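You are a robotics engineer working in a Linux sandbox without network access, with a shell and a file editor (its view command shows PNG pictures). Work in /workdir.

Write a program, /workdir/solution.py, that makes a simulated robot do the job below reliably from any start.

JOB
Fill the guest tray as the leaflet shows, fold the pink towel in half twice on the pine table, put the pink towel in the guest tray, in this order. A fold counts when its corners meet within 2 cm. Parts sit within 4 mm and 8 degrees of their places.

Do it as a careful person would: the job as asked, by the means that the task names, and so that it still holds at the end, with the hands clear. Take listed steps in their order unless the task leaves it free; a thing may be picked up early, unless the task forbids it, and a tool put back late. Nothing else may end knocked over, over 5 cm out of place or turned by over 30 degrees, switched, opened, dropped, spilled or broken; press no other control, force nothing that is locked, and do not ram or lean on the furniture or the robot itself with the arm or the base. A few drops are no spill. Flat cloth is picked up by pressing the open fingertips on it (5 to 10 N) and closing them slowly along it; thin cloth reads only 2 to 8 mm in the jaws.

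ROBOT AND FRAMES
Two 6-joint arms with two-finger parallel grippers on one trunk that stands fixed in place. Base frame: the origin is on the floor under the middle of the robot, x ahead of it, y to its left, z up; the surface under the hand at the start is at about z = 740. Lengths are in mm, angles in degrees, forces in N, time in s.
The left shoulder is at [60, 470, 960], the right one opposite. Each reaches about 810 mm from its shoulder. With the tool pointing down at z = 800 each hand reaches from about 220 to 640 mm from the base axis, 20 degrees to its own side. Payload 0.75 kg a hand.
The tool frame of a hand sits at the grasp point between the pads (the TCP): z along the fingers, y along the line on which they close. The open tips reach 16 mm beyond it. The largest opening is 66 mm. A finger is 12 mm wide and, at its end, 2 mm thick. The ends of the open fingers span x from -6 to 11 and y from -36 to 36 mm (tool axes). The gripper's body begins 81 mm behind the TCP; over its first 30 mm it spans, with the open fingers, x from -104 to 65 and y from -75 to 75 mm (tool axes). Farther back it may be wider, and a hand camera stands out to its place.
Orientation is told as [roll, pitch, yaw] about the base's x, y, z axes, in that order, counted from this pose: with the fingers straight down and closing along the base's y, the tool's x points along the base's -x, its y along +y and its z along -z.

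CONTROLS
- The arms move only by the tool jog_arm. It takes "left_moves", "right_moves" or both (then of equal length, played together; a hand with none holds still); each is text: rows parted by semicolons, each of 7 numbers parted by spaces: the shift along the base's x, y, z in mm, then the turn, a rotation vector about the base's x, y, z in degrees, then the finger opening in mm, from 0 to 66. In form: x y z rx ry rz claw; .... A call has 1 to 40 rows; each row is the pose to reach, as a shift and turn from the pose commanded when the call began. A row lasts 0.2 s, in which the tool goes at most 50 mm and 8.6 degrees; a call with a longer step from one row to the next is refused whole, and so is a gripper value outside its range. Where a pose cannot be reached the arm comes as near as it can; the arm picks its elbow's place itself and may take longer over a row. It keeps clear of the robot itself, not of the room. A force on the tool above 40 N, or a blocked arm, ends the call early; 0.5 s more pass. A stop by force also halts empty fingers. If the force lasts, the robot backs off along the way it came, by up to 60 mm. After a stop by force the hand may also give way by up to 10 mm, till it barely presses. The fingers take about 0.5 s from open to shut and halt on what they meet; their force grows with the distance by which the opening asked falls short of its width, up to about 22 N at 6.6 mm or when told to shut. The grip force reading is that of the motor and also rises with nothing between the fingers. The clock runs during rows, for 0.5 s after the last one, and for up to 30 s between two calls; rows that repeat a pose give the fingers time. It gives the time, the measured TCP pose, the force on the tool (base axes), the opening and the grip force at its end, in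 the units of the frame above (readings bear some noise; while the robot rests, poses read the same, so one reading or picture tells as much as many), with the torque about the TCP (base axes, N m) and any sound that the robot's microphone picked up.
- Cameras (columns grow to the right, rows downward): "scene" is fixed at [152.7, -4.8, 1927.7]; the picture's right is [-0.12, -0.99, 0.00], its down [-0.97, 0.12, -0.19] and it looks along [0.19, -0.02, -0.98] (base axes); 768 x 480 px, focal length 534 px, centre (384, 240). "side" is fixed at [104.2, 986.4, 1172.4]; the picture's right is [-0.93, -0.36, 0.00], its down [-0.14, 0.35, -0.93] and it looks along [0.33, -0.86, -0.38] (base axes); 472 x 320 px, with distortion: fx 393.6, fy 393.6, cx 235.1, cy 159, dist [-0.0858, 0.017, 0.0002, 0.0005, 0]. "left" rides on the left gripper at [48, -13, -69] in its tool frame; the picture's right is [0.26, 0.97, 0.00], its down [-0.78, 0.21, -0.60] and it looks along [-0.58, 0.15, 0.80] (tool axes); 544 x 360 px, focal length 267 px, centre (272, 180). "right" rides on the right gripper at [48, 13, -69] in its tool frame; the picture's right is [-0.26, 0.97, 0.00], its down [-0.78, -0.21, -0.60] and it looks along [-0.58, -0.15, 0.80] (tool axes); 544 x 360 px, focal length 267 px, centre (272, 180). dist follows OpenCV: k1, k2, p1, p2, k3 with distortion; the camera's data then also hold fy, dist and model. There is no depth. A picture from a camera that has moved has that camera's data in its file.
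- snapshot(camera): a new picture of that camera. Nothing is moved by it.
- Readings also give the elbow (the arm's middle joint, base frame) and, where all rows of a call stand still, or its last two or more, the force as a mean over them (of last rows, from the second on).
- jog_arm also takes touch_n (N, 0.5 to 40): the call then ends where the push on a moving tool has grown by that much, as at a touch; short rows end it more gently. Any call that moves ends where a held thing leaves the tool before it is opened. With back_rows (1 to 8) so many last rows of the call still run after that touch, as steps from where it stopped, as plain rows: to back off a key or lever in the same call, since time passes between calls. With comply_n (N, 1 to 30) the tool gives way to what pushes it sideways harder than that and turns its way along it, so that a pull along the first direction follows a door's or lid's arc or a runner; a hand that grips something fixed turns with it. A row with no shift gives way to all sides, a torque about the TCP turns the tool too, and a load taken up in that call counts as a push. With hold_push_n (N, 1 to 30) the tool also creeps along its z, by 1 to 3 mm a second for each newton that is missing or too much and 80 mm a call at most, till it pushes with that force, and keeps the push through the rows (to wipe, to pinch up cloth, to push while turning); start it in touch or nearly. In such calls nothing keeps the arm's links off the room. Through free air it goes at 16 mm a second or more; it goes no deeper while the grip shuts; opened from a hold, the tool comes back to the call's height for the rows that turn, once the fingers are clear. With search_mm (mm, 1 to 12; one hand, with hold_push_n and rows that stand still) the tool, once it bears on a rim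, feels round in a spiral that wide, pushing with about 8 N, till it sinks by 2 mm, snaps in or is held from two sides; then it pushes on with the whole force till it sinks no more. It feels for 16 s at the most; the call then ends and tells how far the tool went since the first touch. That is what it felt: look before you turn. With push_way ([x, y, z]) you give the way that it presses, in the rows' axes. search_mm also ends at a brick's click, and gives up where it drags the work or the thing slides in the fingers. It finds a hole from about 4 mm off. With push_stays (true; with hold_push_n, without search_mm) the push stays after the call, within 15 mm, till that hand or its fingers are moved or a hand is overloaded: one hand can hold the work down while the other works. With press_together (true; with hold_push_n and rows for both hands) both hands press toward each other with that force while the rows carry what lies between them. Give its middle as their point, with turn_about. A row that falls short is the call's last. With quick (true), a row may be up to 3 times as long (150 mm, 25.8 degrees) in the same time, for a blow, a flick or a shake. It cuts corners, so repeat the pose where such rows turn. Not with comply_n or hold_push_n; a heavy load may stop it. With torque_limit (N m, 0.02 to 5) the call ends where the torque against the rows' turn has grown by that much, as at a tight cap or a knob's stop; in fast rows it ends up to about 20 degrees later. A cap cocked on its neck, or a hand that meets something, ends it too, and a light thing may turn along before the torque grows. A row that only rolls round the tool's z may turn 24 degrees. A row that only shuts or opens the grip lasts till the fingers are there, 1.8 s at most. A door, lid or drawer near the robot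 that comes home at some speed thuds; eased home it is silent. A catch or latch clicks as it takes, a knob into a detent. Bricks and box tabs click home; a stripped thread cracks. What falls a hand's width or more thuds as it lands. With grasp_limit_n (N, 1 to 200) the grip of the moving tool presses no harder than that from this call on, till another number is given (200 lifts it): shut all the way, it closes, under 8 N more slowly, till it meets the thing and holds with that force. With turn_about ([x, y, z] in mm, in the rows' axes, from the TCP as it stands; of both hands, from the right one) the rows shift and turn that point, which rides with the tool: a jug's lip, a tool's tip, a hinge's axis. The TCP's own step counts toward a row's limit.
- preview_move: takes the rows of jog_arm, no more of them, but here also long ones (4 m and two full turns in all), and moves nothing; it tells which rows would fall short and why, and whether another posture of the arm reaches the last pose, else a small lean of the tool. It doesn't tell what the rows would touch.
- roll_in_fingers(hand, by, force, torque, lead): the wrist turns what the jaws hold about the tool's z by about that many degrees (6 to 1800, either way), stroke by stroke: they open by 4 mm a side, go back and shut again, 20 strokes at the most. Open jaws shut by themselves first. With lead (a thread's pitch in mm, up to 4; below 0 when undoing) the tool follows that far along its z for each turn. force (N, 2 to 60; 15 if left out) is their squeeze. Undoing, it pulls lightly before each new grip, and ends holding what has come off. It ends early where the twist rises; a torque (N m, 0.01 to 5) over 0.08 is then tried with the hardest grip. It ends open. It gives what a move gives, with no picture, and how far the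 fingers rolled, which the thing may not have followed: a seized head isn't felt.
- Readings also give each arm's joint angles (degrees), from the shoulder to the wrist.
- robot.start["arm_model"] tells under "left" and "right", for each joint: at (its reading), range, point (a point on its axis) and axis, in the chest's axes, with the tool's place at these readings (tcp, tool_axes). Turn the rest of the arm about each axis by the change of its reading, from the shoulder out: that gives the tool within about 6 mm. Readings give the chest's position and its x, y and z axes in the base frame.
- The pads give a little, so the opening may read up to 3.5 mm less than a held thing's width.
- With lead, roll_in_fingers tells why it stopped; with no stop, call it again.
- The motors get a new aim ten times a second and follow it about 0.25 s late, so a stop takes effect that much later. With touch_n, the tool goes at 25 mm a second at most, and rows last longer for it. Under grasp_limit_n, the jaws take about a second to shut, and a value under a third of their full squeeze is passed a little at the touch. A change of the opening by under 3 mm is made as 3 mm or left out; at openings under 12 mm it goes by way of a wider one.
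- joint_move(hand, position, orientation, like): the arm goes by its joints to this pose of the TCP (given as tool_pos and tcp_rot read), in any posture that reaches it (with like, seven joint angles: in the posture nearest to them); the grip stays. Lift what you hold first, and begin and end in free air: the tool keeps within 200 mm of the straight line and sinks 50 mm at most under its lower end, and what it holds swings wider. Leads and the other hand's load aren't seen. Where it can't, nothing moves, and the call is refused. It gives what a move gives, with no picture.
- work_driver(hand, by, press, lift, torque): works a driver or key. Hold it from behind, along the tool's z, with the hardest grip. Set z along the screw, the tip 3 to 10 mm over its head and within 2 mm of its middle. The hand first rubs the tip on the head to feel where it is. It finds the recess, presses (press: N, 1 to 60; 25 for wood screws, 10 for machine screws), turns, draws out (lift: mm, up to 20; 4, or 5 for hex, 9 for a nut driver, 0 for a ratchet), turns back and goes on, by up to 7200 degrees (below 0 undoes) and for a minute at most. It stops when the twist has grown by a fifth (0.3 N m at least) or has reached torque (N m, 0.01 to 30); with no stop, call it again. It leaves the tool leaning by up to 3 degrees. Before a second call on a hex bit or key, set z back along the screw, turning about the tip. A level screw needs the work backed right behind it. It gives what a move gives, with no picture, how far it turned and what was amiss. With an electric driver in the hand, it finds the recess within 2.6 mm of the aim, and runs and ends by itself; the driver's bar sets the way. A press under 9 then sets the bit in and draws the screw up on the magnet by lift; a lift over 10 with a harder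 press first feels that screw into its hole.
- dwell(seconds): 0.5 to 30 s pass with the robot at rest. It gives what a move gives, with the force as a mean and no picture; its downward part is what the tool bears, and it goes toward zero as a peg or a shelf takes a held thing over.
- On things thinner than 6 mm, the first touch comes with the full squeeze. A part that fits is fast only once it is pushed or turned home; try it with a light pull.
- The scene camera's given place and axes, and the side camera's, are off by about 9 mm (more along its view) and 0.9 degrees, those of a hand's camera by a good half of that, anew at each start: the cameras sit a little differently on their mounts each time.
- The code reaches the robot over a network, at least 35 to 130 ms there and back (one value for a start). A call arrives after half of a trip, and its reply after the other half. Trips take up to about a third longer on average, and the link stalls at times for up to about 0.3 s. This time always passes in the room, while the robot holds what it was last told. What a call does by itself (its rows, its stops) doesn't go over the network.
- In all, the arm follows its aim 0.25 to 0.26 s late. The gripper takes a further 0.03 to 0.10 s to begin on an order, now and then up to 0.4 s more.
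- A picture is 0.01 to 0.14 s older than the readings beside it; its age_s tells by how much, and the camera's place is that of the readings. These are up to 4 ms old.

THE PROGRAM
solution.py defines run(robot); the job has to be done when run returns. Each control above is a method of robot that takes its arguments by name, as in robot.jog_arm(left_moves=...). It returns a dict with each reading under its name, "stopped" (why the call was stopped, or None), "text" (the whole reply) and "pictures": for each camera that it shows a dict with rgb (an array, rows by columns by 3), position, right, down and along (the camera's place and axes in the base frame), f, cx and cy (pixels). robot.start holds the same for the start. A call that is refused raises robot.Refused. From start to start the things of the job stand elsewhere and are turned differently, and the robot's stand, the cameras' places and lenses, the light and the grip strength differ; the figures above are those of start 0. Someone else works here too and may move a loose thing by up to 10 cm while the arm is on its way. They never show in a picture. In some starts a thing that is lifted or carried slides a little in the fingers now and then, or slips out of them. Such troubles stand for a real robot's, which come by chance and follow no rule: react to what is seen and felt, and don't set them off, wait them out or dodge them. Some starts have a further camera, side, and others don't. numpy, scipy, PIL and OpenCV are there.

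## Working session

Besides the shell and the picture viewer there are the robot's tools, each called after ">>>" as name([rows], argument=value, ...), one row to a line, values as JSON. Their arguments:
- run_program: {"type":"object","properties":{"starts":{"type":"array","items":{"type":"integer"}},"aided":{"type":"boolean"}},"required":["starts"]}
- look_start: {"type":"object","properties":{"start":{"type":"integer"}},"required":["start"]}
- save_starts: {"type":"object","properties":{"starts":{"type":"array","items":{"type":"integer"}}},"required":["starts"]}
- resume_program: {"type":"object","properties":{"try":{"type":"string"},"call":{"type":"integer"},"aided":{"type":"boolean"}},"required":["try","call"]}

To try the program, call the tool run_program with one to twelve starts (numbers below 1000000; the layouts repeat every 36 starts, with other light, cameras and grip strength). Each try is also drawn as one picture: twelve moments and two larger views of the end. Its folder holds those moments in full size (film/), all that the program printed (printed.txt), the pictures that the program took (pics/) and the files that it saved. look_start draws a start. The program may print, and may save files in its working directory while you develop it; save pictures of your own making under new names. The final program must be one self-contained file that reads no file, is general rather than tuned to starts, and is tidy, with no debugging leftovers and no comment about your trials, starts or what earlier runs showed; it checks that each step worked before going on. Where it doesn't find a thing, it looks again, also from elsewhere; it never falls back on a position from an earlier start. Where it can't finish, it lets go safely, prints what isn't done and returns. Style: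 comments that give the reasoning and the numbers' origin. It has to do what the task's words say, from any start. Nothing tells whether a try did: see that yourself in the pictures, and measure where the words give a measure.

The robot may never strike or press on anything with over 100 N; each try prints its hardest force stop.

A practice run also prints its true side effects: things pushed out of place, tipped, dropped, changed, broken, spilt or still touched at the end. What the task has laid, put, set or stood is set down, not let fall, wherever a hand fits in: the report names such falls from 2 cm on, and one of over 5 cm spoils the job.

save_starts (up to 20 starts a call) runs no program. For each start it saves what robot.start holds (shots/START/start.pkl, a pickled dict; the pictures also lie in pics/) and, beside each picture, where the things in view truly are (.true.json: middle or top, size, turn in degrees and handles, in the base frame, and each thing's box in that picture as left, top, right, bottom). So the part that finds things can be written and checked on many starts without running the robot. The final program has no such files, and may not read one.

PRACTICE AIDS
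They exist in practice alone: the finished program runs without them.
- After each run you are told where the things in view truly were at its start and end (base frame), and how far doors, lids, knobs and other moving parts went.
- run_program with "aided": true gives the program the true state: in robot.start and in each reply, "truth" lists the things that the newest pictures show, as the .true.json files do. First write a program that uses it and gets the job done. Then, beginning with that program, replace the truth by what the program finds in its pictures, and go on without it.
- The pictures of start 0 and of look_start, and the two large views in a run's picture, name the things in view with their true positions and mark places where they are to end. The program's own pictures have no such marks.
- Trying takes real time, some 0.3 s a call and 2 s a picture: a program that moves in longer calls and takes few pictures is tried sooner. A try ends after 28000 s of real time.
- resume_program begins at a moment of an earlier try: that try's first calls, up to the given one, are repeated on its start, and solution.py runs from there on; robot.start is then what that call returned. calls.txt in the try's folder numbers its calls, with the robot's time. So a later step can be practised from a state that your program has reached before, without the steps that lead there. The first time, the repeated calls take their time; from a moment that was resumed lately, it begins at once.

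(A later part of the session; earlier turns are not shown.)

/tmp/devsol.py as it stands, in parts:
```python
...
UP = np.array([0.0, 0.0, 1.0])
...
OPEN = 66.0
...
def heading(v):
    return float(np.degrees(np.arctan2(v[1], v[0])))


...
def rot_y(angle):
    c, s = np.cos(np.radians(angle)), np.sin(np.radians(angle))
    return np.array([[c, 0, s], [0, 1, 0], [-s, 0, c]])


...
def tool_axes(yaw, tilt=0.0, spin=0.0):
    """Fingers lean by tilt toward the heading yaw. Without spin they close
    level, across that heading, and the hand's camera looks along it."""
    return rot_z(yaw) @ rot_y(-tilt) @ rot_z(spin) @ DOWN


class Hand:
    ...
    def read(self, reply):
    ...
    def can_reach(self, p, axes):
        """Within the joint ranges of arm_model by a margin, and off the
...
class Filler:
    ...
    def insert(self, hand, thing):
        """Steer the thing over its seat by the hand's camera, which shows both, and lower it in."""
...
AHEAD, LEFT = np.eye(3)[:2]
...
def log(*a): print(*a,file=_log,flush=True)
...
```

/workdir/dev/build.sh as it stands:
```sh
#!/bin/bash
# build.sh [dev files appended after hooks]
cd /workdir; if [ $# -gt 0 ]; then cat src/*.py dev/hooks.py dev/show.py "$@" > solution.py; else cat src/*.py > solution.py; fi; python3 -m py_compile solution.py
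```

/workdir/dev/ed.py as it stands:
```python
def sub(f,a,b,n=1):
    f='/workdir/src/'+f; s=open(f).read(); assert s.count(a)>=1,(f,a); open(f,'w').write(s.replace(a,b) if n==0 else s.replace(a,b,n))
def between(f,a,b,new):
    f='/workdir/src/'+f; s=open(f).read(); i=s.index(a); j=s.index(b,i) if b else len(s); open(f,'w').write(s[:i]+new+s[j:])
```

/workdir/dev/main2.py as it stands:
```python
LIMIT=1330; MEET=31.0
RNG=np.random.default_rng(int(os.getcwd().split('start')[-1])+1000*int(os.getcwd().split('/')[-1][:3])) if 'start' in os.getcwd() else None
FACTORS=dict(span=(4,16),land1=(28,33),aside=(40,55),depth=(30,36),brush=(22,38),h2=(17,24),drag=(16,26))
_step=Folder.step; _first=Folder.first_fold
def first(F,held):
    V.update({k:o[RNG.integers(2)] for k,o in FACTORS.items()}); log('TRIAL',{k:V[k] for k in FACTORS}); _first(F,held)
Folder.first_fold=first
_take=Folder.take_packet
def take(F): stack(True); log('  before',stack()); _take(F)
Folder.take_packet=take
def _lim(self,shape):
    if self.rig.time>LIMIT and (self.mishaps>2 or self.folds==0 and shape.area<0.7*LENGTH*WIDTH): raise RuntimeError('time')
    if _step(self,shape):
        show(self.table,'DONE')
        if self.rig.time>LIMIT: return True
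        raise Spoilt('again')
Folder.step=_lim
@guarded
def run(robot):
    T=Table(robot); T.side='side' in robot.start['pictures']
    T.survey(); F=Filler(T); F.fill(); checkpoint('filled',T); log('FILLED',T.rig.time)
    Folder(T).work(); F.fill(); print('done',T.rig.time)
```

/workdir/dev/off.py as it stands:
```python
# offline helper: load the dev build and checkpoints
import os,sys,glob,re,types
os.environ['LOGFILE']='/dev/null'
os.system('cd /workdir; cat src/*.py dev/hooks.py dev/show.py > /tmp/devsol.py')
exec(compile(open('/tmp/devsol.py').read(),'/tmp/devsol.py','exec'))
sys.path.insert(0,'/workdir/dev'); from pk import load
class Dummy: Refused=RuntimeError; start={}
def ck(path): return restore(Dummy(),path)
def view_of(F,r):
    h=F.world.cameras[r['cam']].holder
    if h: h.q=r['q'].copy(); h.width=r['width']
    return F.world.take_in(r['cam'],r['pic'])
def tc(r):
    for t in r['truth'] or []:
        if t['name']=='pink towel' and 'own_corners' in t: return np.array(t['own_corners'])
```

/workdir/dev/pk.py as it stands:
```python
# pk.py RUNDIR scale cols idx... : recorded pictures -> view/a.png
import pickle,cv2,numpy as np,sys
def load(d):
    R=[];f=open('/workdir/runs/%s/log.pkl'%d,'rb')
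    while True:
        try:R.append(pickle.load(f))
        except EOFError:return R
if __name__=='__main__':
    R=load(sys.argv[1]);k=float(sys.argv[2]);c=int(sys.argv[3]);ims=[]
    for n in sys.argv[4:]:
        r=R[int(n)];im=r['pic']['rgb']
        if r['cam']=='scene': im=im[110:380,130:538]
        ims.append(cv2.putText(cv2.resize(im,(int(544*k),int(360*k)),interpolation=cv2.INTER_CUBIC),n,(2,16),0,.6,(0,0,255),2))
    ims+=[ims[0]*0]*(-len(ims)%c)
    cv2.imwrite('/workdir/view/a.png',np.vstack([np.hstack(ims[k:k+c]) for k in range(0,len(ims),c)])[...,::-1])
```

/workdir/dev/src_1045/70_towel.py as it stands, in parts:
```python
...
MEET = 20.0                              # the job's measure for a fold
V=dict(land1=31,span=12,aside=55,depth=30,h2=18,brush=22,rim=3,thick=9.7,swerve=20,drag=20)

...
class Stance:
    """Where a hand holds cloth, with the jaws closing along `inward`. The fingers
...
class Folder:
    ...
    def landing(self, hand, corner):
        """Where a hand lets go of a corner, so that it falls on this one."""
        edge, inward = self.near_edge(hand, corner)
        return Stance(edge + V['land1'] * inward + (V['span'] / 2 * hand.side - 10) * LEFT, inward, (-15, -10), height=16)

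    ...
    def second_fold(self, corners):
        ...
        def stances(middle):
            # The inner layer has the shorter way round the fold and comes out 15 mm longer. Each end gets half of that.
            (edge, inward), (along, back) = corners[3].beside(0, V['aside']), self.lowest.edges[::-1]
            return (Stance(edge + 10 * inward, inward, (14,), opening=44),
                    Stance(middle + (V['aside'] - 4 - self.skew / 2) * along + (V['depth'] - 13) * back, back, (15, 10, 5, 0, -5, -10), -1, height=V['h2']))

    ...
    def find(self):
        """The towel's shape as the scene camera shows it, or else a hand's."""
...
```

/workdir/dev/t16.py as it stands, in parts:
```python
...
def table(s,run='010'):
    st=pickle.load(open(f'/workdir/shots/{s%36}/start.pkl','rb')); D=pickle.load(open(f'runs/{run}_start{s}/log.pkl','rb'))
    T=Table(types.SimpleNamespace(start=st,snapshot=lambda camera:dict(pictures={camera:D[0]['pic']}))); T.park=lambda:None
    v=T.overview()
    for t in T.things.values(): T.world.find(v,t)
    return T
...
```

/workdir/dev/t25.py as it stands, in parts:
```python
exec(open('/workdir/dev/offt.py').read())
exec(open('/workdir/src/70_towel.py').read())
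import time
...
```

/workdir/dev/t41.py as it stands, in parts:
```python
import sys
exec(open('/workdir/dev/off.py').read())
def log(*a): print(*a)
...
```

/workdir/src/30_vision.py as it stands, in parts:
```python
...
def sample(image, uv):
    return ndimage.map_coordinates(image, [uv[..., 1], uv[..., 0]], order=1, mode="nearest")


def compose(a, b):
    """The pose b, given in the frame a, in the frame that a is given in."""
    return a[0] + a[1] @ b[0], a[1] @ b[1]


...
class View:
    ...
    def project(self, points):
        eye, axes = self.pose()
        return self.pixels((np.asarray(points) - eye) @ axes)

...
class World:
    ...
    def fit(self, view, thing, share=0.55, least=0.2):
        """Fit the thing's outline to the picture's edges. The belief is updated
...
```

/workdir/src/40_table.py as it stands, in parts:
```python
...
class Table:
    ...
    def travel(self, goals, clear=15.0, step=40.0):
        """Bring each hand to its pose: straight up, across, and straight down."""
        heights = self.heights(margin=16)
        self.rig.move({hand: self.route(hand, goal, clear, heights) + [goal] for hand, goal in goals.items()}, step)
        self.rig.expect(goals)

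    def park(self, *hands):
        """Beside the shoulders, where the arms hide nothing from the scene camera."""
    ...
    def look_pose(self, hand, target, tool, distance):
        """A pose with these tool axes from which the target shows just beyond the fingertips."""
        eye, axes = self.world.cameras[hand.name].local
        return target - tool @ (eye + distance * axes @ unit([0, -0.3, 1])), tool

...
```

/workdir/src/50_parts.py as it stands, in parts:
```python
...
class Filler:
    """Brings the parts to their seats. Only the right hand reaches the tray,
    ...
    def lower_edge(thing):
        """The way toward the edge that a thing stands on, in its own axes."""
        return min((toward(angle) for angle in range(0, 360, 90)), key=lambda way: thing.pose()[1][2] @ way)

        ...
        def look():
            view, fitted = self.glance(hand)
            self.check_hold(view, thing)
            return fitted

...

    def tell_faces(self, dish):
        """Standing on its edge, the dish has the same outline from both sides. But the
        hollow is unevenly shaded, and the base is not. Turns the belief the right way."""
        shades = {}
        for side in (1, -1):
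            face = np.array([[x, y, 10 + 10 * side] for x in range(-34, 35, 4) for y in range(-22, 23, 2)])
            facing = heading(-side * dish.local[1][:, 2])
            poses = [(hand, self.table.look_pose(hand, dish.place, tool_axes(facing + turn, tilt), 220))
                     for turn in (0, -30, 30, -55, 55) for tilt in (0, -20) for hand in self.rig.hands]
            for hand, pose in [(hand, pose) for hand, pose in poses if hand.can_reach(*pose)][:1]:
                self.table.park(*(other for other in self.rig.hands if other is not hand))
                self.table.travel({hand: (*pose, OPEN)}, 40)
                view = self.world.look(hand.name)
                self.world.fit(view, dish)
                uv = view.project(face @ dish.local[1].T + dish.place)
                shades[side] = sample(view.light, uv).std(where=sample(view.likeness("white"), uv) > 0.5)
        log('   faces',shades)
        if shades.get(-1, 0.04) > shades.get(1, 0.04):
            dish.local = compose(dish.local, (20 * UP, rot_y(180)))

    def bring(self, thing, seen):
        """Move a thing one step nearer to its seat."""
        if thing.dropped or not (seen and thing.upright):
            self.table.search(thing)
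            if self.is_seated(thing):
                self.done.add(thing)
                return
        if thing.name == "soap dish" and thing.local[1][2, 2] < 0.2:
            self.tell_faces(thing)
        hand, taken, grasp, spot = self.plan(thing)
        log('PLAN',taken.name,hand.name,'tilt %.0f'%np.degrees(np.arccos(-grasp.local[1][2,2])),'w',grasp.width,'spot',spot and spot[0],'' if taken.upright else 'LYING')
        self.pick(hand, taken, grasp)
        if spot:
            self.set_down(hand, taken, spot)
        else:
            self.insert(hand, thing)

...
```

```bash
cd /workdir; for d in runs/08[56]_*; do echo $d; grep -v -E "fit (guest|tumbler)" $d/log.txt | cut -c1-170 | head -90; done
```

```text
runs/085_start141
LOOK 0 scene t=90.8 call 1
    trial 0.63 [ 829 -743  740] [ 0.  0. 10.]
    trial 0.61 [ 332 -124  768] [ 3.4 -9.4  0. ]
   fit soap dish True 70/70/70 chi 1.2 sd 0.29 err [8.9 5.8 0. ] yaw 0.6 tilt 91.2/90
LOOK 1 right t=98.0 call 3
    trial 1.15 [ 338 -142  768] [-3.4  9.4  0. ]
   fit soap dish True 54/61/70 chi 0.6 sd 0.25 err [ 7.6  7.1 -0. ] yaw 1.3 tilt 90.6/90
LOOK 2 right t=105.4 call 5
   fit soap dish True 66/70/70 chi 2.2 sd 0.33 err [7.6 6.  0.6] yaw 0.9 tilt 90.9/90
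LOOK 3 right t=111.7 call 7
   fit soap dish True 53/70/70 chi 4.9 sd 0.31 err [7.6 6.6 1. ] yaw 0.8 tilt 90.6/90
   faces {1: np.float32(0.123135544), -1: np.float32(0.15555552)}
PLAN soap dish right tilt 90 w 20.0 spot [312.   48.  760.1] LYING
LOOK 4 right t=116.5 call 9
   fit soap dish True 55/60/60 chi 4.1 sd 0.34 err [7.8 6.1 1.4] yaw 0.8 tilt 89.5/90
LOOK 5 right t=118.2 call 11
   fit soap dish True 60/66/66 chi 3.0 sd 0.47 err [8.5 7.  1.4] yaw 0.8 tilt 89.5/90
LOOK 6 right t=122.6 call 15
   fit soap dish True 45/55/78 chi 5.3 sd 0.55 err [9.  7.9 1. ] yaw -78.5 tilt 89.4/90
   hold 17.8 [ 0.7 -0.4 -0.9] [-0.1  1.2 -0.2]
LOOK 7 right t=133.2 call 25
   fit soap dish True 31/44/78 chi 2.2 sd 0.76 err [9.3 8.1 3.3] yaw -1.7 tilt 45.1/133
   hold 17.8 [ 0.1 -0.1 -0. ] [-0.3  0.2  0.2]
LOOK 8 scene t=141.7 call 31
   fit soap dish True 48/70/70 chi 7.6 sd 0.18 err [ -2.7  -1.8 -18. ] yaw 0.1 tilt 0.0/90
LOOK 9 left t=145.8 call 33
    trial 1.05 [352  41 768] [8.7 5.  0. ]
   fit soap dish True 66/70/70 chi 1.1 sd 0.31 err [7.6 6.2 0.2] yaw 0.5 tilt 89.8/90
LOOK 10 left t=153.2 call 35
   fit soap dish False 36/66/70 chi 5.1 sd 0.26 
LOOK 11 left t=159.5 call 37
   fit soap dish True 61/70/70 chi 6.2 sd 0.32 err [ 7.5  6.9 -0.5] yaw 0.5 tilt 89.1/90
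   faces {1: np.float32(0.041625664), -1: np.float32(0.26943964)}
PLAN soap dish left tilt 90 w 20.0 spot [ 340.  -100.   760.1] LYING
LOOK 12 left t=163.9 call 39
   fit soap dish True 64/70/70 chi 0.7 sd 0.33 err [ 7.1  6.6 -1.1] yaw 0.5 tilt 90.7/90
LOOK 13 left t=165.8 call 41
   fit soap dish True 62/70/70 chi 2.7 sd 0.45 err [ 7.2  6.9 -0.8] yaw 0.4 tilt 90.5/90
LOOK 14 left t=170.2 call 45
   fit soap dish True 41/50/71 chi 4.2 sd 0.55 err [ 7.4  6.7 -0.7] yaw -24.6 tilt 90.1/89
   hold 18.1 [0.4 0.1 0.9] [ 0.4 -0.  -0.7]
LOOK 15 left t=179.4 call 53
   fit soap dish True 36/49/71 chi 2.0 sd 0.64 err [ 9.1  6.8 -0.8] yaw 0.1 tilt 44.8/44
   hold 18.1 [-0.1 -0.   0.1] [ 0.2 -0.1 -0. ]
LOOK 16 scene t=188.7 call 58
   fit soap dish True 56/56/56 chi 0.3 sd 0.15 err [ 8.   6.5 -0. ] yaw 0.2 tilt 0.0/0
LOOK 17 right t=192.2 call 60
    trial 1.40 [339 -98 740] [ 0.  0. 10.]
   fit soap dish True 70/70/70 chi 0.5 sd 0.10 err [7.2 6.9 0. ] yaw 0.2 tilt 0.0/0
PLAN soap dish right tilt 0 w 56 spot None 
LOOK 18 right t=201.1 call 62
   fit soap dish True 59/59/59 chi 3.1 sd 0.17 err [8.6 7.5 0.1] yaw 0.1 tilt 0.0/0
LOOK 19 right t=202.7 call 64
   fit soap dish True 83/83/83 chi 1.8 sd 0.39 err [8.5 7.2 0.2] yaw 0.2 tilt 0.1/0
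LOOK 20 right t=206.8 call 68
   fit soap dish True 80/80/96 chi 0.2 sd 0.52 err [8.8 6.5 0.2] yaw 0.3 tilt 0.5/1
   hold 55.1 [ 0.4 -0.1  0.1] [ 0.  -0.1  0.2]
LOOK 21 right t=219.1 call 79
   fit soap dish True 52/53/96 chi 0.8 sd 0.52 err [12.3  6.4 -0.3] yaw 0.8 tilt 0.4/0
   hold 55.1 [0.1 0.  0. ] [-0.1 -0.2 -0. ]
LOOK 22 right t=220.9 call 81
   fit soap dish True 78/78/96 chi 0.6 sd 0.50 err [12.4  6.7  0.5] yaw 1.1 tilt 0.6/1
   hold 55.1 [-0.  -0.   0.1] [-0.  0.  0.]
LOOK 23 right t=227.4 call 86
   fit soap dish True 77/77/96 chi 0.3 sd 0.48 err [11.2  6.6 -0.3] yaw 1.0 tilt 0.5/0
   hold 55.1 [ 0. -0.  0.] [0. 0. 0.]
   above [ 0.5  0.6 10.7]
   first 9.122713107611844
LOOK 24 right t=231.6 call 90
   fit soap dish True 76/76/96 chi 0.4 sd 0.45 err [11.6  5.9 -0.6] yaw 0.9 tilt 0.3/0
   hold 55.1 [ 0. -0. -0.] [-0. -0. -0.]
   down [ 0.6 -1.5 -0.6] 0.0
LOOK 25 right t=234.3 call 93
   fit soap dish True 70/70/70 chi 0.1 sd 0.18 err [11.7  6.  -0.3] yaw 0.8 tilt 0.2/0
   released [ 0.6 -1.2 -0.3]
LOOK 26 scene t=237.2 call 95
   fit soap dish True 55/55/55 chi 0.2 sd 0.18 err [11.9  6.1 -0.5] yaw 0.9 tilt 0.2/0
runs/086_start153
LOOK 0 scene t=55.8 call 1
   fit soap dish True 38/45/45 chi 1.7 sd 0.39 err [ -9.8   2.3 -20. ] yaw -0.2 tilt 0.0/71
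LOOK 1 left t=59.5 call 3
    trial 0.79 [316 155 765] [-8.5 -3.1  4.2]
   fit soap dish True 60/61/70 chi 1.7 sd 0.36 err [-6.7  0.6 -1.5] yaw 0.4 tilt 73.3/71
PLAN soap dish left tilt 90 w 20.0 spot [320.   16.  760.1] LYING
LOOK 2 left t=67.1 call 5
   fit soap dish True 36/41/41 chi 2.5 sd 0.28 err [-8.   2.9 -1.4] yaw 0.2 tilt 72.9/71
LOOK 3 left t=68.9 call 7
   fit soap dish True 43/51/52 chi 1.0 sd 0.46 err [-7.9  3.3 -1.5] yaw 0.3 tilt 72.9/71
LOOK 4 left t=77.2 call 13
   fit soap dish False 30/44/65 chi 2.1 sd 0.38 
   fit soap dish False 30/44/65 chi 0.3 sd 0.39 
   fit soap dish True 30/44/65 chi 2.1 sd 0.38 err [-7.1  3.7 -0.8] yaw -1.4 tilt 73.0/71
   hold unseen 18.3
LOOK 5 left t=89.0 call 22
   fit soap dish False 31/48/66 chi 2.6 sd 0.36 
   fit soap dish True 39/45/65 chi 1.0 sd 0.76 err [-7.2  3.3 -2. ] yaw 6.5 tilt 44.5/42
   hold 18.3 [-1.6 -0.4  0.5] [-0.1  7.3 -1.8]
LOOK 6 scene t=98.5 call 28
   fit soap dish True 44/44/44 chi 0.3 sd 0.16 err [-4.6  1.2 -0. ] yaw 0.4 tilt 0.0/0
LOOK 7 left t=102.6 call 30
    trial 1.40 [318  24 740] [ 0.  0. 10.]
   fit soap dish True 70/70/70 chi 0.2 sd 0.13 err [-6.9  2.9 -0. ] yaw 0.8 tilt 0.0/0
PLAN soap dish right tilt 0 w 56 spot None 
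LOOK 8 right t=109.9 call 32
   fit soap dish False 28/65/65 chi 41.4 sd 0.32 
    trial 0.50 [314   7 782] [-1.7 -9.8  0. ]
   fit soap dish False 24/74/74 chi 0.3 sd 0.26 
    trial 0.50 [315  -9 782] [1.7 9.8 0. ]
   fit soap dish False 29/74/74 chi 1.7 sd 0.49 
FAILED the soap dish is not where it was
LOOK 9 scene t=118.4 call 34
    trial 0.70 [288 -19 740] [ 0.  0. 10.]
   fit soap dish True 45/45/45 chi 0.3 sd 0.12 err [-5.2  0.9  0. ] yaw 0.1 tilt 0.0/0
LOOK 10 right t=123.7 call 36
    trial 1.40 [286 -22 740] [ 0.  0. 10.]
   fit soap dish True 70/70/70 chi 0.0 sd 0.18 err [-6.2 -1.6  0. ] yaw 0.3 tilt 0.0/0
PLAN soap dish right tilt 0 w 56 spot None 
LOOK 11 right t=129.9 call 38
   fit soap dish True 64/65/65 chi 6.1 sd 0.41 err [-5.6  0.7  0.2] yaw 0.2 tilt 0.1/0
LOOK 12 right t=131.5 call 40
   fit soap dish True 80/82/82 chi 4.2 sd 0.56 err [-5.1  1.2  0.3] yaw 0.3 tilt 0.2/0
LOOK 13 right t=137.5 call 45
   fit soap dish True 65/67/95 chi 2.1 sd 0.42 err [-5.5  1.9  1.4] yaw 0.4 tilt 0.2/0
   hold 55.0 [-0.4 -0.3  0.7] [-0.2  0.   0.1]
LOOK 14 right t=153.8 call 59
   fit soap dish True 66/72/95 chi 2.0 sd 0.40 err [-2.9 -0.1  0.8] yaw -0.6 tilt 0.1/0
   hold 55.0 [-0.1  0.1  0.2] [-0.   0.2  0.1]
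LOOK 15 right t=155.6 call 61
   fit soap dish True 70/72/95 chi 0.6 sd 0.41 err [-3.1 -0.6  0.8] yaw 0.2 tilt 0.2/1
   hold 55.0 [-0.  0.  0.] [-0.1  0.  -0. ]
   above [ 0.1  0.7 10.5]
   first 8.150923513273483
LOOK 16 right t=159.8 call 65
   fit soap dish True 70/71/95 chi 0.2 sd 0.38 err [-2.7 -0.9 -0.2] yaw 0.3 tilt 0.3/1
   hold 55.0 [-0.  0.  0.] [-0.  0. -0.]
   down [-1.4 -0.5  0.9] 1.3271992401417458
LOOK 17 right t=162.7 call 68
   fit soap dish True 69/69/70 chi 0.4 sd 0.11 err [-2.8 -2.1  0.5] yaw -0.2 tilt 0.3/0
   released [-2.4 -1.2  0.5]
LOOK 18 scene t=165.3 call 70
   fit soap dish True 46/46/46 chi 1.5 sd 0.23 err [-2.8 -1.7  0.2] yaw -0.0 tilt 0.3/0
```

```bash
cd /workdir; python3 - <<'E'
import sys,cv2,numpy as np; sys.path.insert(0,'dev')
from pk import load
R=load('085_start141')
ims=[cv2.resize(R[n]['pic']['rgb'][20:200,152:392],None,fx=2.5,fy=2.5,interpolation=cv2.INTER_CUBIC) for n in (2,3,10,11)]
cv2.imwrite('view/a.png',np.vstack([np.hstack(ims[:2]),np.hstack(ims[2:])])[...,::-1])
E
```

```text
(no output)
```

View /workdir/view/a.png

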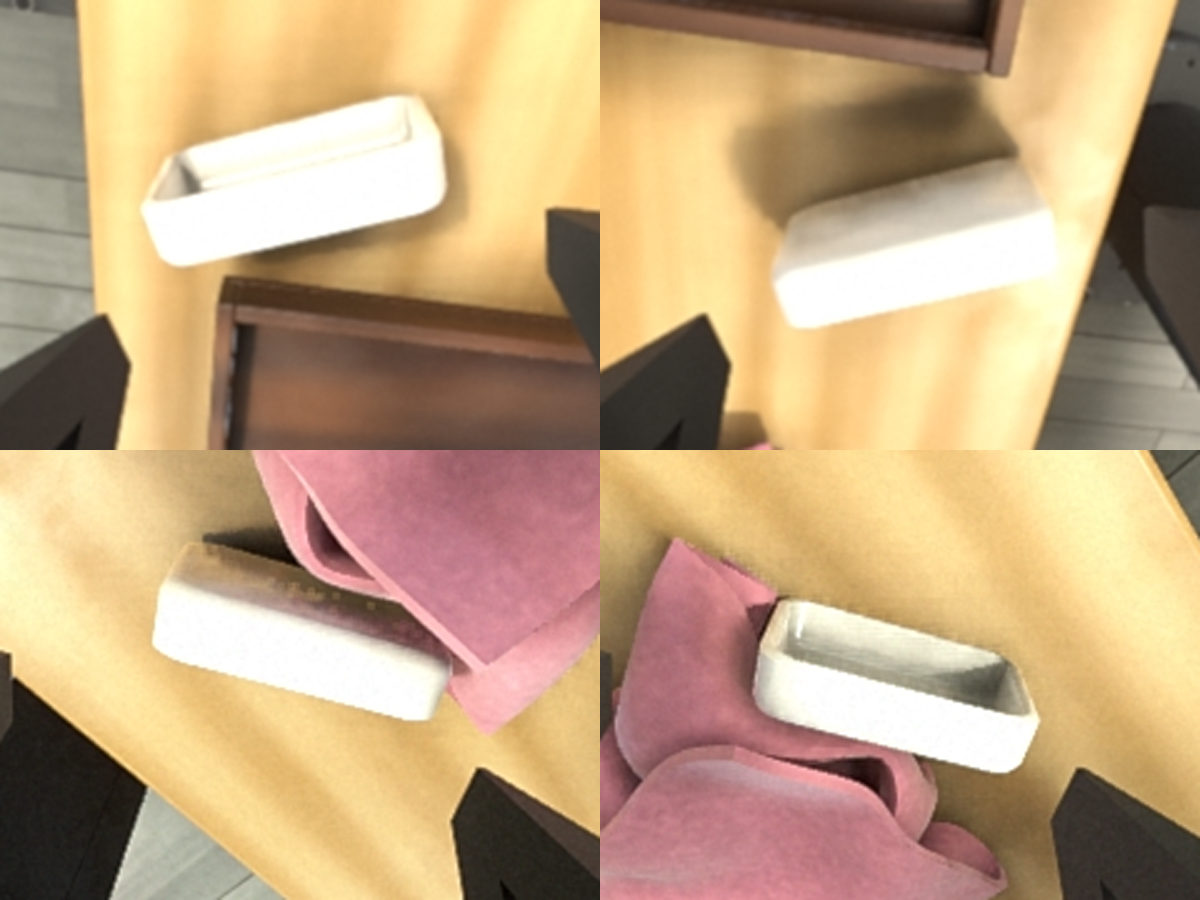

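```bash
cd /workdir; cat > /tmp/e.py <<'E'
exec(open('/workdir/dev/ed.py').read())
between('50_parts.py','    def tell_faces(self, dish):','    def bring(','''    def tell_faces(self, dish):
        """Standing on its edge, the dish has the same outline from both sides. But along
        its hollow side the shade changes in steps. Turns the belief the right way round."""
        steps, down, size = {}, self.lower_edge(dish), dish.solid.max(0)
        across = np.linspace(-0.93, 0.93, 40)[:, None] * np.cross(UP, down)
        for side in (1, -1):
            face = size * (across - np.linspace(0, 0.6, 7)[:, None, None] * down + (side > 0) * UP)
            facing = heading(-side * dish.local[1][:, 2])
            poses = [(hand, self.table.look_pose(hand, dish.place, tool_axes(facing + turn, tilt), 220))
                     for turn in (0, -30, 30, -55, 55) for tilt in (20, 0) for hand in self.rig.hands]
            for hand, pose in [(hand, pose) for hand, pose in poses if hand.can_reach(*pose)][:1]:
                self.table.park(*(other for other in self.rig.hands if other is not hand))
                self.table.travel({hand: (*pose, OPEN)}, 40)
                view = self.world.look(hand.name)
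                self.world.fit(view, dish)
                shade = sample(view.light, view.project(face @ dish.local[1].T + dish.place))
                steps[side] = np.median(np.abs(shade[:, 2:] - shade[:, :-2]).max(1))
        log('   faces',steps)
        # A side that could not be seen counts as halfway between the two kinds.
        if steps.get(-1, 0.12) > steps.get(1, 0.12):
            dish.local = compose(dish.local, (size[2] * UP, rot_y(180)))

''')
# towel
sub('70_towel.py','V=dict(land1=31,span=12,aside=55,depth=30,h2=18,brush=22,rim=3,thick=9.7,swerve=20,drag=20)',
 'V=dict(landr=29,landl=35,ry=-6,ly=-8,aside=40,depth=36,in2=29,h2=20,brush=28,rim=3,thick=9.7,swerve=20,drag=20)')
sub('70_towel.py',"""        return Stance(edge + V['land1'] * inward + (V['span'] / 2 * hand.side - 10) * LEFT, inward""","""        inside, leftward = (V['landl'], V['ly']) if hand is self.rig.left else (V['landr'], V['ry'])
        return Stance(edge + inside * inward + leftward * LEFT, inward""")
sub('70_towel.py',"(V['depth'] - 13) * back","V['in2'] * back")
E
python3 /tmp/e.py; cat > dev/t42.py <<'E'
exec(open('/workdir/dev/off.py').read())
R=load('085_start141')
for ns in ((2,3),(10,11)):
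  for n in ns:
    T=ck('/workdir/runs/084_start141/ck_slip.pkl')
    for b in [*T.world.things.values(),*T.world.cameras.values(),*T.world.fingers.values()]:
        if 'pieces' in b.__dict__: b.shape=b.__dict__.pop('pieces')
    T.world.leaflet=T.leaflet; T.world.scene=view_of(T,R[0 if n<5 else 8])
    dish=T.things['soap dish']; view=view_of(T,R[n]); ok=T.world.find(view,dish); F=Filler(T)
    down,size=F.lower_edge(dish),dish.solid.max(0); across = np.linspace(-0.93, 0.93, 40)[:, None] * np.cross(UP, down)
    side=np.sign((view.pose()[0]-dish.place)@dish.local[1][:,2])
    face = size * (across - np.linspace(0, 0.6, 7)[:, None, None] * down + (side > 0) * UP)
    shade = sample(view.light, view.project(face @ dish.local[1].T + dish.place))
    print(n,ok,dish.on_edge,np.abs(shade[:, 2:] - shade[:, :-2]).max(1)*100)
E
python3 dev/t42.py
```

```text
2 True True [49.8 61.8 53.8 70.2 62.6 62.2 67.9]
3 True True [5.2 6.3 7.2 6.7 5.6 4.8 3.6]
10 True True [34.  27.4 19.2 18.  19.4 17.2 18.4]
11 True True [50.7 58.1 53.8 52.9 48.5 43.5 44.7]
```

```bash
cd /workdir; sed -i 's/steps.get(-1, 0.12) > steps.get(1, 0.12)/steps.get(-1, 0.33) > steps.get(1, 0.33)/' src/50_parts.py; for f in runs/084_start*/log.txt; do grep -E "^  (before|pushed|closed 8|closed 9|closed 7|lifted|laid|hang)|^STEP folds 3" $f | cut -c1-150 | sed "s/^/$(echo $f | grep -o 'start[0-9]*') /"; done
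```

```text
start112   before [329, -9, 3] [[5, -9, 5], [-2, -8, 18], [4, 5, 20]] max 14
start112   pushed rim 6 dz 0.1
start112   closed 8.7  [328, 9, 32] [[6, 6, 22], [1, 11, 29], [10, 17, 22]] max 20
start112   lifted 8.7 stayed 0.00  [328, 30, 84] [[6, 4, 22], [2, 9, 29], [10, 14, 23]] max 17
start112   hang 8.4  [496, -188, 252] [[1, -5, 22], [4, -3, 33], [9, -16, 26]] max 18
start112   laid 8.4  [307, -166, 37] [[7, -5, 21], [14, -4, 30], [17, -16, 22]] max 23
start112 STEP folds 3 area 0.28 [7, 5, 1, 13] t683 open 0.27 stack [290, -164, 748] [[-14, -13, 5], [-14, -10, 14], [0, -17, 17]] max 19 [44.2, 56.0]
start112 STEP folds 3 area 0.28 [7, 5, 0, 13] t691 open 0.27 stack [290, -164, 748] [[-14, -13, 5], [-14, -10, 14], [0, -17, 17]] max 19 [44.2, 66.1]
start112   before [337, -10, 3] [[-8, -9, 6], [-6, -16, 16], [3, -2, 24]] max 17
start112   pushed rim 3 dz 0.2
start112   closed 9.0  [335, 11, 36] [[-4, 7, 19], [0, 9, 37], [8, 15, 36]] max 17
start112   lifted 9.0 stayed 0.00  [336, 30, 88] [[-5, 6, 18], [-1, 7, 37], [8, 13, 36]] max 15
start112   hang 8.7  [484, -198, 259] [[3, 7, 17], [1, -2, 38], [5, -13, 36]] max 20
start112   laid 8.7  [305, -175, 40] [[8, 4, 20], [12, -5, 40], [15, -15, 37]] max 21
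start112 STEP folds 3 area 0.27 [1, 5, 0, 7] t991 open 0.26 stack [289, -166, 748] [[-12, -2, 7], [-19, -5, 15], [-15, -16, 21]] max 22 [44.2, 56.3]
start112 STEP folds 3 area 0.27 [1, 5, 0, 7] t999 open 0.26 stack [289, -166, 748] [[-12, -2, 7], [-19, -5, 15], [-15, -16, 21]] max 22 [44.2, 66.1]
start112   before [321, -8, 3] [[-1, -8, 5], [0, -11, 11], [8, 2, 20]] max 15
start112   pushed rim 6 dz 0.4
start112   closed 8.7  [320, 8, 29] [[1, 7, 21], [2, 9, 33], [10, 15, 30]] max 18
start112   lifted 8.7 stayed 0.00  [321, 28, 80] [[1, 5, 21], [3, 7, 32], [11, 13, 30]] max 17
start112   hang 8.1  [481, -193, 252] [[8, 5, 20], [8, -1, 33], [13, -10, 31]] max 16
start112   laid 8.1  [308, -168, 30] [[7, 1, 24], [10, -5, 38], [14, -14, 34]] max 20
start112 STEP folds 3 area 0.26 [5, 4, 0, 2] t1435 open 0.27 stack [294, -168, 748] [[-14, 2, 4], [-14, -1, 11], [-1, -3, 18]] max 14 [44.0, 56.0]
start138   before [320, -6, 3] [[-2, -4, 6], [-6, -9, 12], [0, 3, 17]] max 13
start138   pushed rim 8 dz 1.2
start138   closed 8.6  [316, 15, 32] [[3, 4, 26], [3, 7, 36], [7, 13, 36]] max 15
start138   lifted 8.6 stayed 0.00  [317, 37, 84] [[3, 2, 25], [3, 4, 37], [7, 10, 36]] max 12
start138   hang 8.5  [495, -244, 254] [[1, 2, 26], [1, -3, 38], [5, -10, 39]] max 13
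start138   laid 8.5  [314, -219, 35] [[0, -2, 26], [4, -7, 37], [8, -15, 37]] max 17
start138 STEP folds 3 area 0.28 [0, 6, 2, 6] t1067 open 0.26 stack [294, -219, 748] [[-19, -6, 3], [-20, -9, 12], [-14, -11, 18]] max 22 [44.5, 55.6]
start138 STEP folds 3 area 0.28 [1, 6, 3, 6] t1074 open 0.26 stack [294, -219, 748] [[-19, -6, 3], [-20, -9, 12], [-14, -11, 18]] max 22 [44.5, 65.5]
start138   before [320, -4, 3] [[-1, -4, 5], [-3, -10, 11], [-4, 6, 17]] max 16
start138   pushed rim 7 dz 1.1
start138   closed 8.8  [317, 19, 32] [[0, 4, 20], [3, 5, 35], [-2, 15, 24]] max 15
start138   lifted 8.8 stayed 0.00  [318, 39, 82] [[0, 3, 20], [3, 3, 35], [-2, 14, 25]] max 14
start138   hang 8.5  [495, -243, 251] [[2, 6, 21], [-4, 2, 33], [10, 1, 29]] max 14
start138   laid 8.5  [313, -218, 38] [[2, 2, 19], [0, -2, 31], [12, -3, 23]] max 12
start138 STEP folds 3 area 0.29 [4, 7, 1, 7] t1521 open 0.27 stack [294, -211, 748] [[-16, -3, 4], [-21, -8, 8], [-5, -2, 17]] max 22 [43.7, 56.0]
start144   before [302, 3, 3] [[0, 0, 5], [-4, -16, 11], [-7, -4, 21]] max 16
start144   pushed rim 5 dz 5.2
start144   lifted 6.4 stayed 0.95 MISS [283, 11, 3] [[11, 35, 71], [2, 39, 95], [-2, 48, 99]] max 48
start144   before [325, 0, 3] [[-5, -8, 6], [-10, -15, 11], [-7, 5, 26]] max 20
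start144   pushed rim 3 dz 5.2
start144   closed 9.0  [324, 21, 38] [[0, 5, 19], [-1, 5, 36], [-1, 13, 30]] max 13
start144   lifted 9.0 stayed 0.00  [322, 45, 90] [[0, 4, 19], [-1, 2, 36], [-1, 11, 31]] max 11
start144   hang 8.7  [490, -247, 259] [[-1, 1, 18], [-7, -2, 35], [2, -5, 32]] max 9
start144   laid 8.5  [307, -228, 37] [[10, 3, 21], [8, 2, 38], [17, -2, 32]] max 17
start144 STEP folds 3 area 0.27 [2, 2, 1, 3] t1550 open 0.26 stack [293, -219, 748] [[-14, -4, 5], [-24, -3, 10], [-16, -7, 18]] max 24 [43.7, 56.4]
start147   before [316, -10, 3] [[6, -2, 7], [1, -2, 13], [2, 7, 23]] max 10
start147   pushed rim 2 dz 3.2
start147   closed 8.8  [317, 6, 29] [[6, 10, 18], [6, 14, 21], [9, 18, 26]] max 20
start147   lifted 8.8 stayed 0.00  [319, 28, 81] [[6, 9, 18], [6, 13, 22], [9, 17, 27]] max 19
start147   hang 8.6  [536, -349, 250] [[18, 3, 16], [22, 2, 23], [22, -5, 28]] max 23
start147   laid 8.6  [360, -323, 23] [[9, -4, 25], [16, -4, 30], [17, -12, 35]] max 21
start147 STEP folds 3 area 0.26 [7, 3, 1, 4] t780 open 0.26 stack [354, -322, 748] [[-10, -5, 7], [-9, -7, 13], [-5, -7, 19]] max 11 [44.2, 56.2]
start147 STEP folds 3 area 0.26 [7, 3, 1, 4] t786 open 0.26 stack [354, -322, 748] [[-10, -5, 7], [-9, -7, 13], [-5, -7, 19]] max 11 [44.2, 66.0]
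start147   before [321, -6, 3] [[0, -12, 5], [3, -16, 11], [13, 1, 33]] max 20
start147   pushed rim 5 dz 3.4
start147   closed 8.7  [318, 15, 35] [[13, 4, 30], [16, 9, 43], [14, 17, 1]] max 22
start147   lifted 8.6 stayed 0.00  [319, 35, 86] [[12, 3, 30], [16, 7, 43], [13, 18, 2]] max 22
start147   hang 8.2  [545, -339, 252] [[-1, -11, 32], [0, -20, 46], [19, -14, 9]] max 24
start147   laid 8.2  [360, -319, 36] [[5, -12, 30], [11, -23, 43], [18, -16, 3]] max 25
start147 STEP folds 3 area 0.28 [4, 1, 1, None] t1324 open 0.28 stack [323, -325, 748] [[22, 14, 0], [-5, -16, 6], [44, -11, 17]] max 49 [44.5, 56.2]
start150   before [332, -9, 3] [[-1, -10, 5], [-1, -20, 17], [7, 0, 24]] max 22
start150   pushed rim 22 dz 3.8
start150   lifted 12.9 stayed 0.00  [331, 45, 79] [[0, -13, 1], [0, -21, 5], [8, -10, 26]] max 21
start155   before [327, -9, 3] [[-5, -5, 5], [-5, -10, 16], [5, 5, 31]] max 18
start155   pushed rim 1 dz 1.9
start155   lifted 6.8 stayed 1.00 MISS [322, -6, 3] [[-5, 46, 92], [0, 54, 113], [4, 60, 98]] max 60
start155   before [329, -14, 3] [[1, -6, 5], [-2, -17, 12], [4, -10, 18]] max 17
start155   pushed rim 10 dz 3.7
start155   lifted 10.0 stayed 0.93 MISS [326, -21, 3] [[2, 57, 77], [0, 54, 88], [5, 50, 131]] max 57
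start155   before [323, -15, 3] [[1, -3, 6], [-4, -14, 11], [1, -3, 23]] max 15
start155   pushed rim -2 dz 1.7
start155   closed 8.4  [326, 6, 32] [[2, 8, 16], [-2, 7, 33], [-4, 13, 36]] max 14
start155   lifted 8.4 stayed 0.00  [323, 28, 84] [[3, 8, 16], [-1, 5, 33], [-2, 12, 36]] max 12
start155   hang 8.2  [485, -246, 251] [[7, 2, 19], [2, 2, 37], [6, 2, 42]] max 7
start155   laid 8.0  [309, -223, 30] [[9, -1, 22], [9, 0, 41], [15, 0, 44]] max 15
start155 STEP folds 3 area 0.27 [0, 4, 0, 3] t1343 open 0.26 stack [295, -225, 748] [[-8, -2, 5], [-18, 1, 11], [-13, 2, 21]] max 18 [43.8, 56.2]
start158   before [327, 2, 3] [[-2, -9, 5], [6, -21, 16], [15, 0, 25]] max 23
start158   pushed rim 10 dz 3.6
start158   closed 9.0  [327, 19, 36] [[-4, 5, 18], [9, 10, 43], [17, 15, 32]] max 23
start158   lifted 8.8 stayed 0.00  [325, 40, 86] [[-4, 4, 19], [9, 8, 44], [17, 14, 33]] max 23
start158   hang 8.8  [495, -238, 257] [[4, 6, 17], [-2, -11, 43], [6, -22, 33]] max 28
start158   laid 8.6  [309, -217, 39] [[7, 4, 18], [9, -14, 44], [14, -25, 32]] max 30
start158 STEP folds 3 area 0.28 [1, 2, 1, None] t731 open 0.27 stack [293, -213, 748] [[-15, -2, 5], [-28, -17, 14], [-16, -28, 18]] max 33 [43.6, 55.6]
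start158 STEP folds 3 area 0.28 [1, 2, 1, None] t738 open 0.27 stack [293, -213, 748] [[-15, -2, 5], [-28, -17, 14], [-16, -28, 18]] max 33 [43.6, 65.6]
start158   before [325, -6, 3] [[-7, -5, 4], [-7, -9, 11], [-3, 1, 20]] max 11
start158   pushed rim 6 dz 3.5
start158   closed 9.0  [321, 16, 35] [[-3, 6, 16], [-2, 9, 31], [-3, 14, 32]] max 14
start158   lifted 8.8 stayed 0.00  [318, 38, 86] [[-3, 5, 17], [-2, 7, 32], [-2, 12, 33]] max 12
start158   hang 8.6  [482, -249, 255] [[7, 13, 16], [5, 6, 33], [10, 4, 35]] max 15
start158   laid 8.6  [309, -223, 32] [[7, 8, 21], [10, 0, 37], [15, -1, 37]] max 15
start158 STEP folds 3 area 0.27 [1, 4, 1, 7] t1033 open 0.26 stack [292, -227, 748] [[-12, 5, 2], [-18, 1, 11], [-11, 4, 18]] max 18 [43.6, 55.8]
start158 STEP folds 3 area 0.27 [1, 3, 1, 7] t1040 open 0.26 stack [292, -227, 748] [[-12, 5, 2], [-18, 1, 11], [-11, 4, 18]] max 18 [43.6, 65.8]
start158   before [338, -4, 3] [[-8, -12, 2], [-9, -19, 6], [2, -9, 26]] max 21
start158   pushed rim 9 dz 7.4
start158   closed 7.6  [339, -4, 3] [[-6, -10, 3], [-7, 33, 13], [5, 34, 79]] max 45
start158   lifted 7.6 stayed 0.54 MISS [340, -5, 3] [[-7, -10, 3], [-12, 58, 65], [2, 54, 131]] max 68
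start161   before [325, 0, 3] [[2, -10, 4], [0, -15, 14], [4, 4, 18]] max 19
start161   pushed rim 6 dz -0.2
start161   closed 9.2  [326, 21, 38] [[3, 4, 17], [6, 5, 29], [6, 13, 22]] max 14
start161   lifted 9.2 stayed 0.00  [328, 40, 91] [[1, 7, 18], [4, 6, 30], [4, 15, 23]] max 16
start161   hang 9.0  [541, -294, 258] [[2, -3, 15], [-3, -9, 25], [8, -10, 22]] max 13
start161   laid 9.0  [363, -269, 43] [[6, -3, 16], [4, -10, 26], [14, -10, 19]] max 17
start161 STEP folds 3 area 0.28 [4, 2, 3, 5] t1173 open 0.27 stack [340, -264, 748] [[-7, -4, 4], [-11, -10, 13], [4, -9, 18]] max 15 [43.7, 55.9]
start161 STEP folds 3 area 0.28 [4, 2, 2, 5] t1180 open 0.27 stack [340, -264, 748] [[-7, -4, 4], [-11, -10, 13], [4, -9, 18]] max 15 [43.7, 66.0]
start161 STEP folds 3 area 0.28 [4, 2, 2, 5] t1187 open 0.27 stack [340, -264, 748] [[-7, -4, 4], [-11, -10, 13], [4, -9, 18]] max 15 [43.7, 66.0]
start164   before [302, 3, 3] [[4, -2, 8], [0, -5, 15], [1, 6, 19]] max 11
start164   pushed rim 4 dz 1.6
start164   lifted 9.0 stayed 0.00  [291, 45, 81] [[6, 4, 9], [9, 6, 22], [12, 11, 21]] max 16
start164   hang 9.0  [531, -204, 252] [[12, 3, 7], [10, -5, 22], [15, -8, 22]] max 17
start164   laid 9.3  [354, -174, 36] [[6, -3, 9], [9, -11, 23], [14, -15, 21]] max 21
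start164 STEP folds 3 area 0.28 [1, 1, 2, None] t1077 open 0.26 stack [316, -170, 748] [[-6, -12, 10], [-8, -17, 19], [11, -20, 26]] max 23 [43.8, 55.7]
start164 STEP folds 3 area 0.28 [1, 1, 2, None] t1087 open 0.26 stack [316, -170, 748] [[-6, -12, 10], [-8, -17, 19], [11, -20, 26]] max 23 [43.8, 65.9]
start164   before [331, -6, 3] [[-6, 1, 6], [-13, -3, 13], [-10, 5, 20]] max 13
start164   pushed rim 4 dz 1.2
start164   closed 9.3  [329, 12, 34] [[-3, 5, 9], [-7, 8, 24], [-6, 14, 27]] max 15
start164   lifted 9.0 stayed 0.00  [327, 35, 88] [[-4, 5, 8], [-8, 8, 23], [-6, 13, 26]] max 14
start164   hang 9.0  [539, -205, 259] [[9, 10, 13], [6, 9, 28], [11, 7, 31]] max 13
start164   laid 9.0  [361, -176, 41] [[5, 3, 13], [8, 2, 27], [14, 0, 27]] max 14
start164 STEP folds 3 area 0.27 [1, 2, 2, 3] t1682 open 0.27 stack [339, -175, 748] [[-5, 1, 6], [-8, 4, 13], [1, 7, 20]] max 9 [43.5, 56.3]
```

```bash
cd /workdir; sed -i 's/^LIMIT=1330/LIMIT=1200/; s/^FACTORS=.*/FACTORS=dict(ry=(-7,-3),in2=(27,32),landr=(27,30))/' dev/main2.py; dev/build.sh dev/main2.py; cp -r src dev/src_1050
```

```text
(no output)
```

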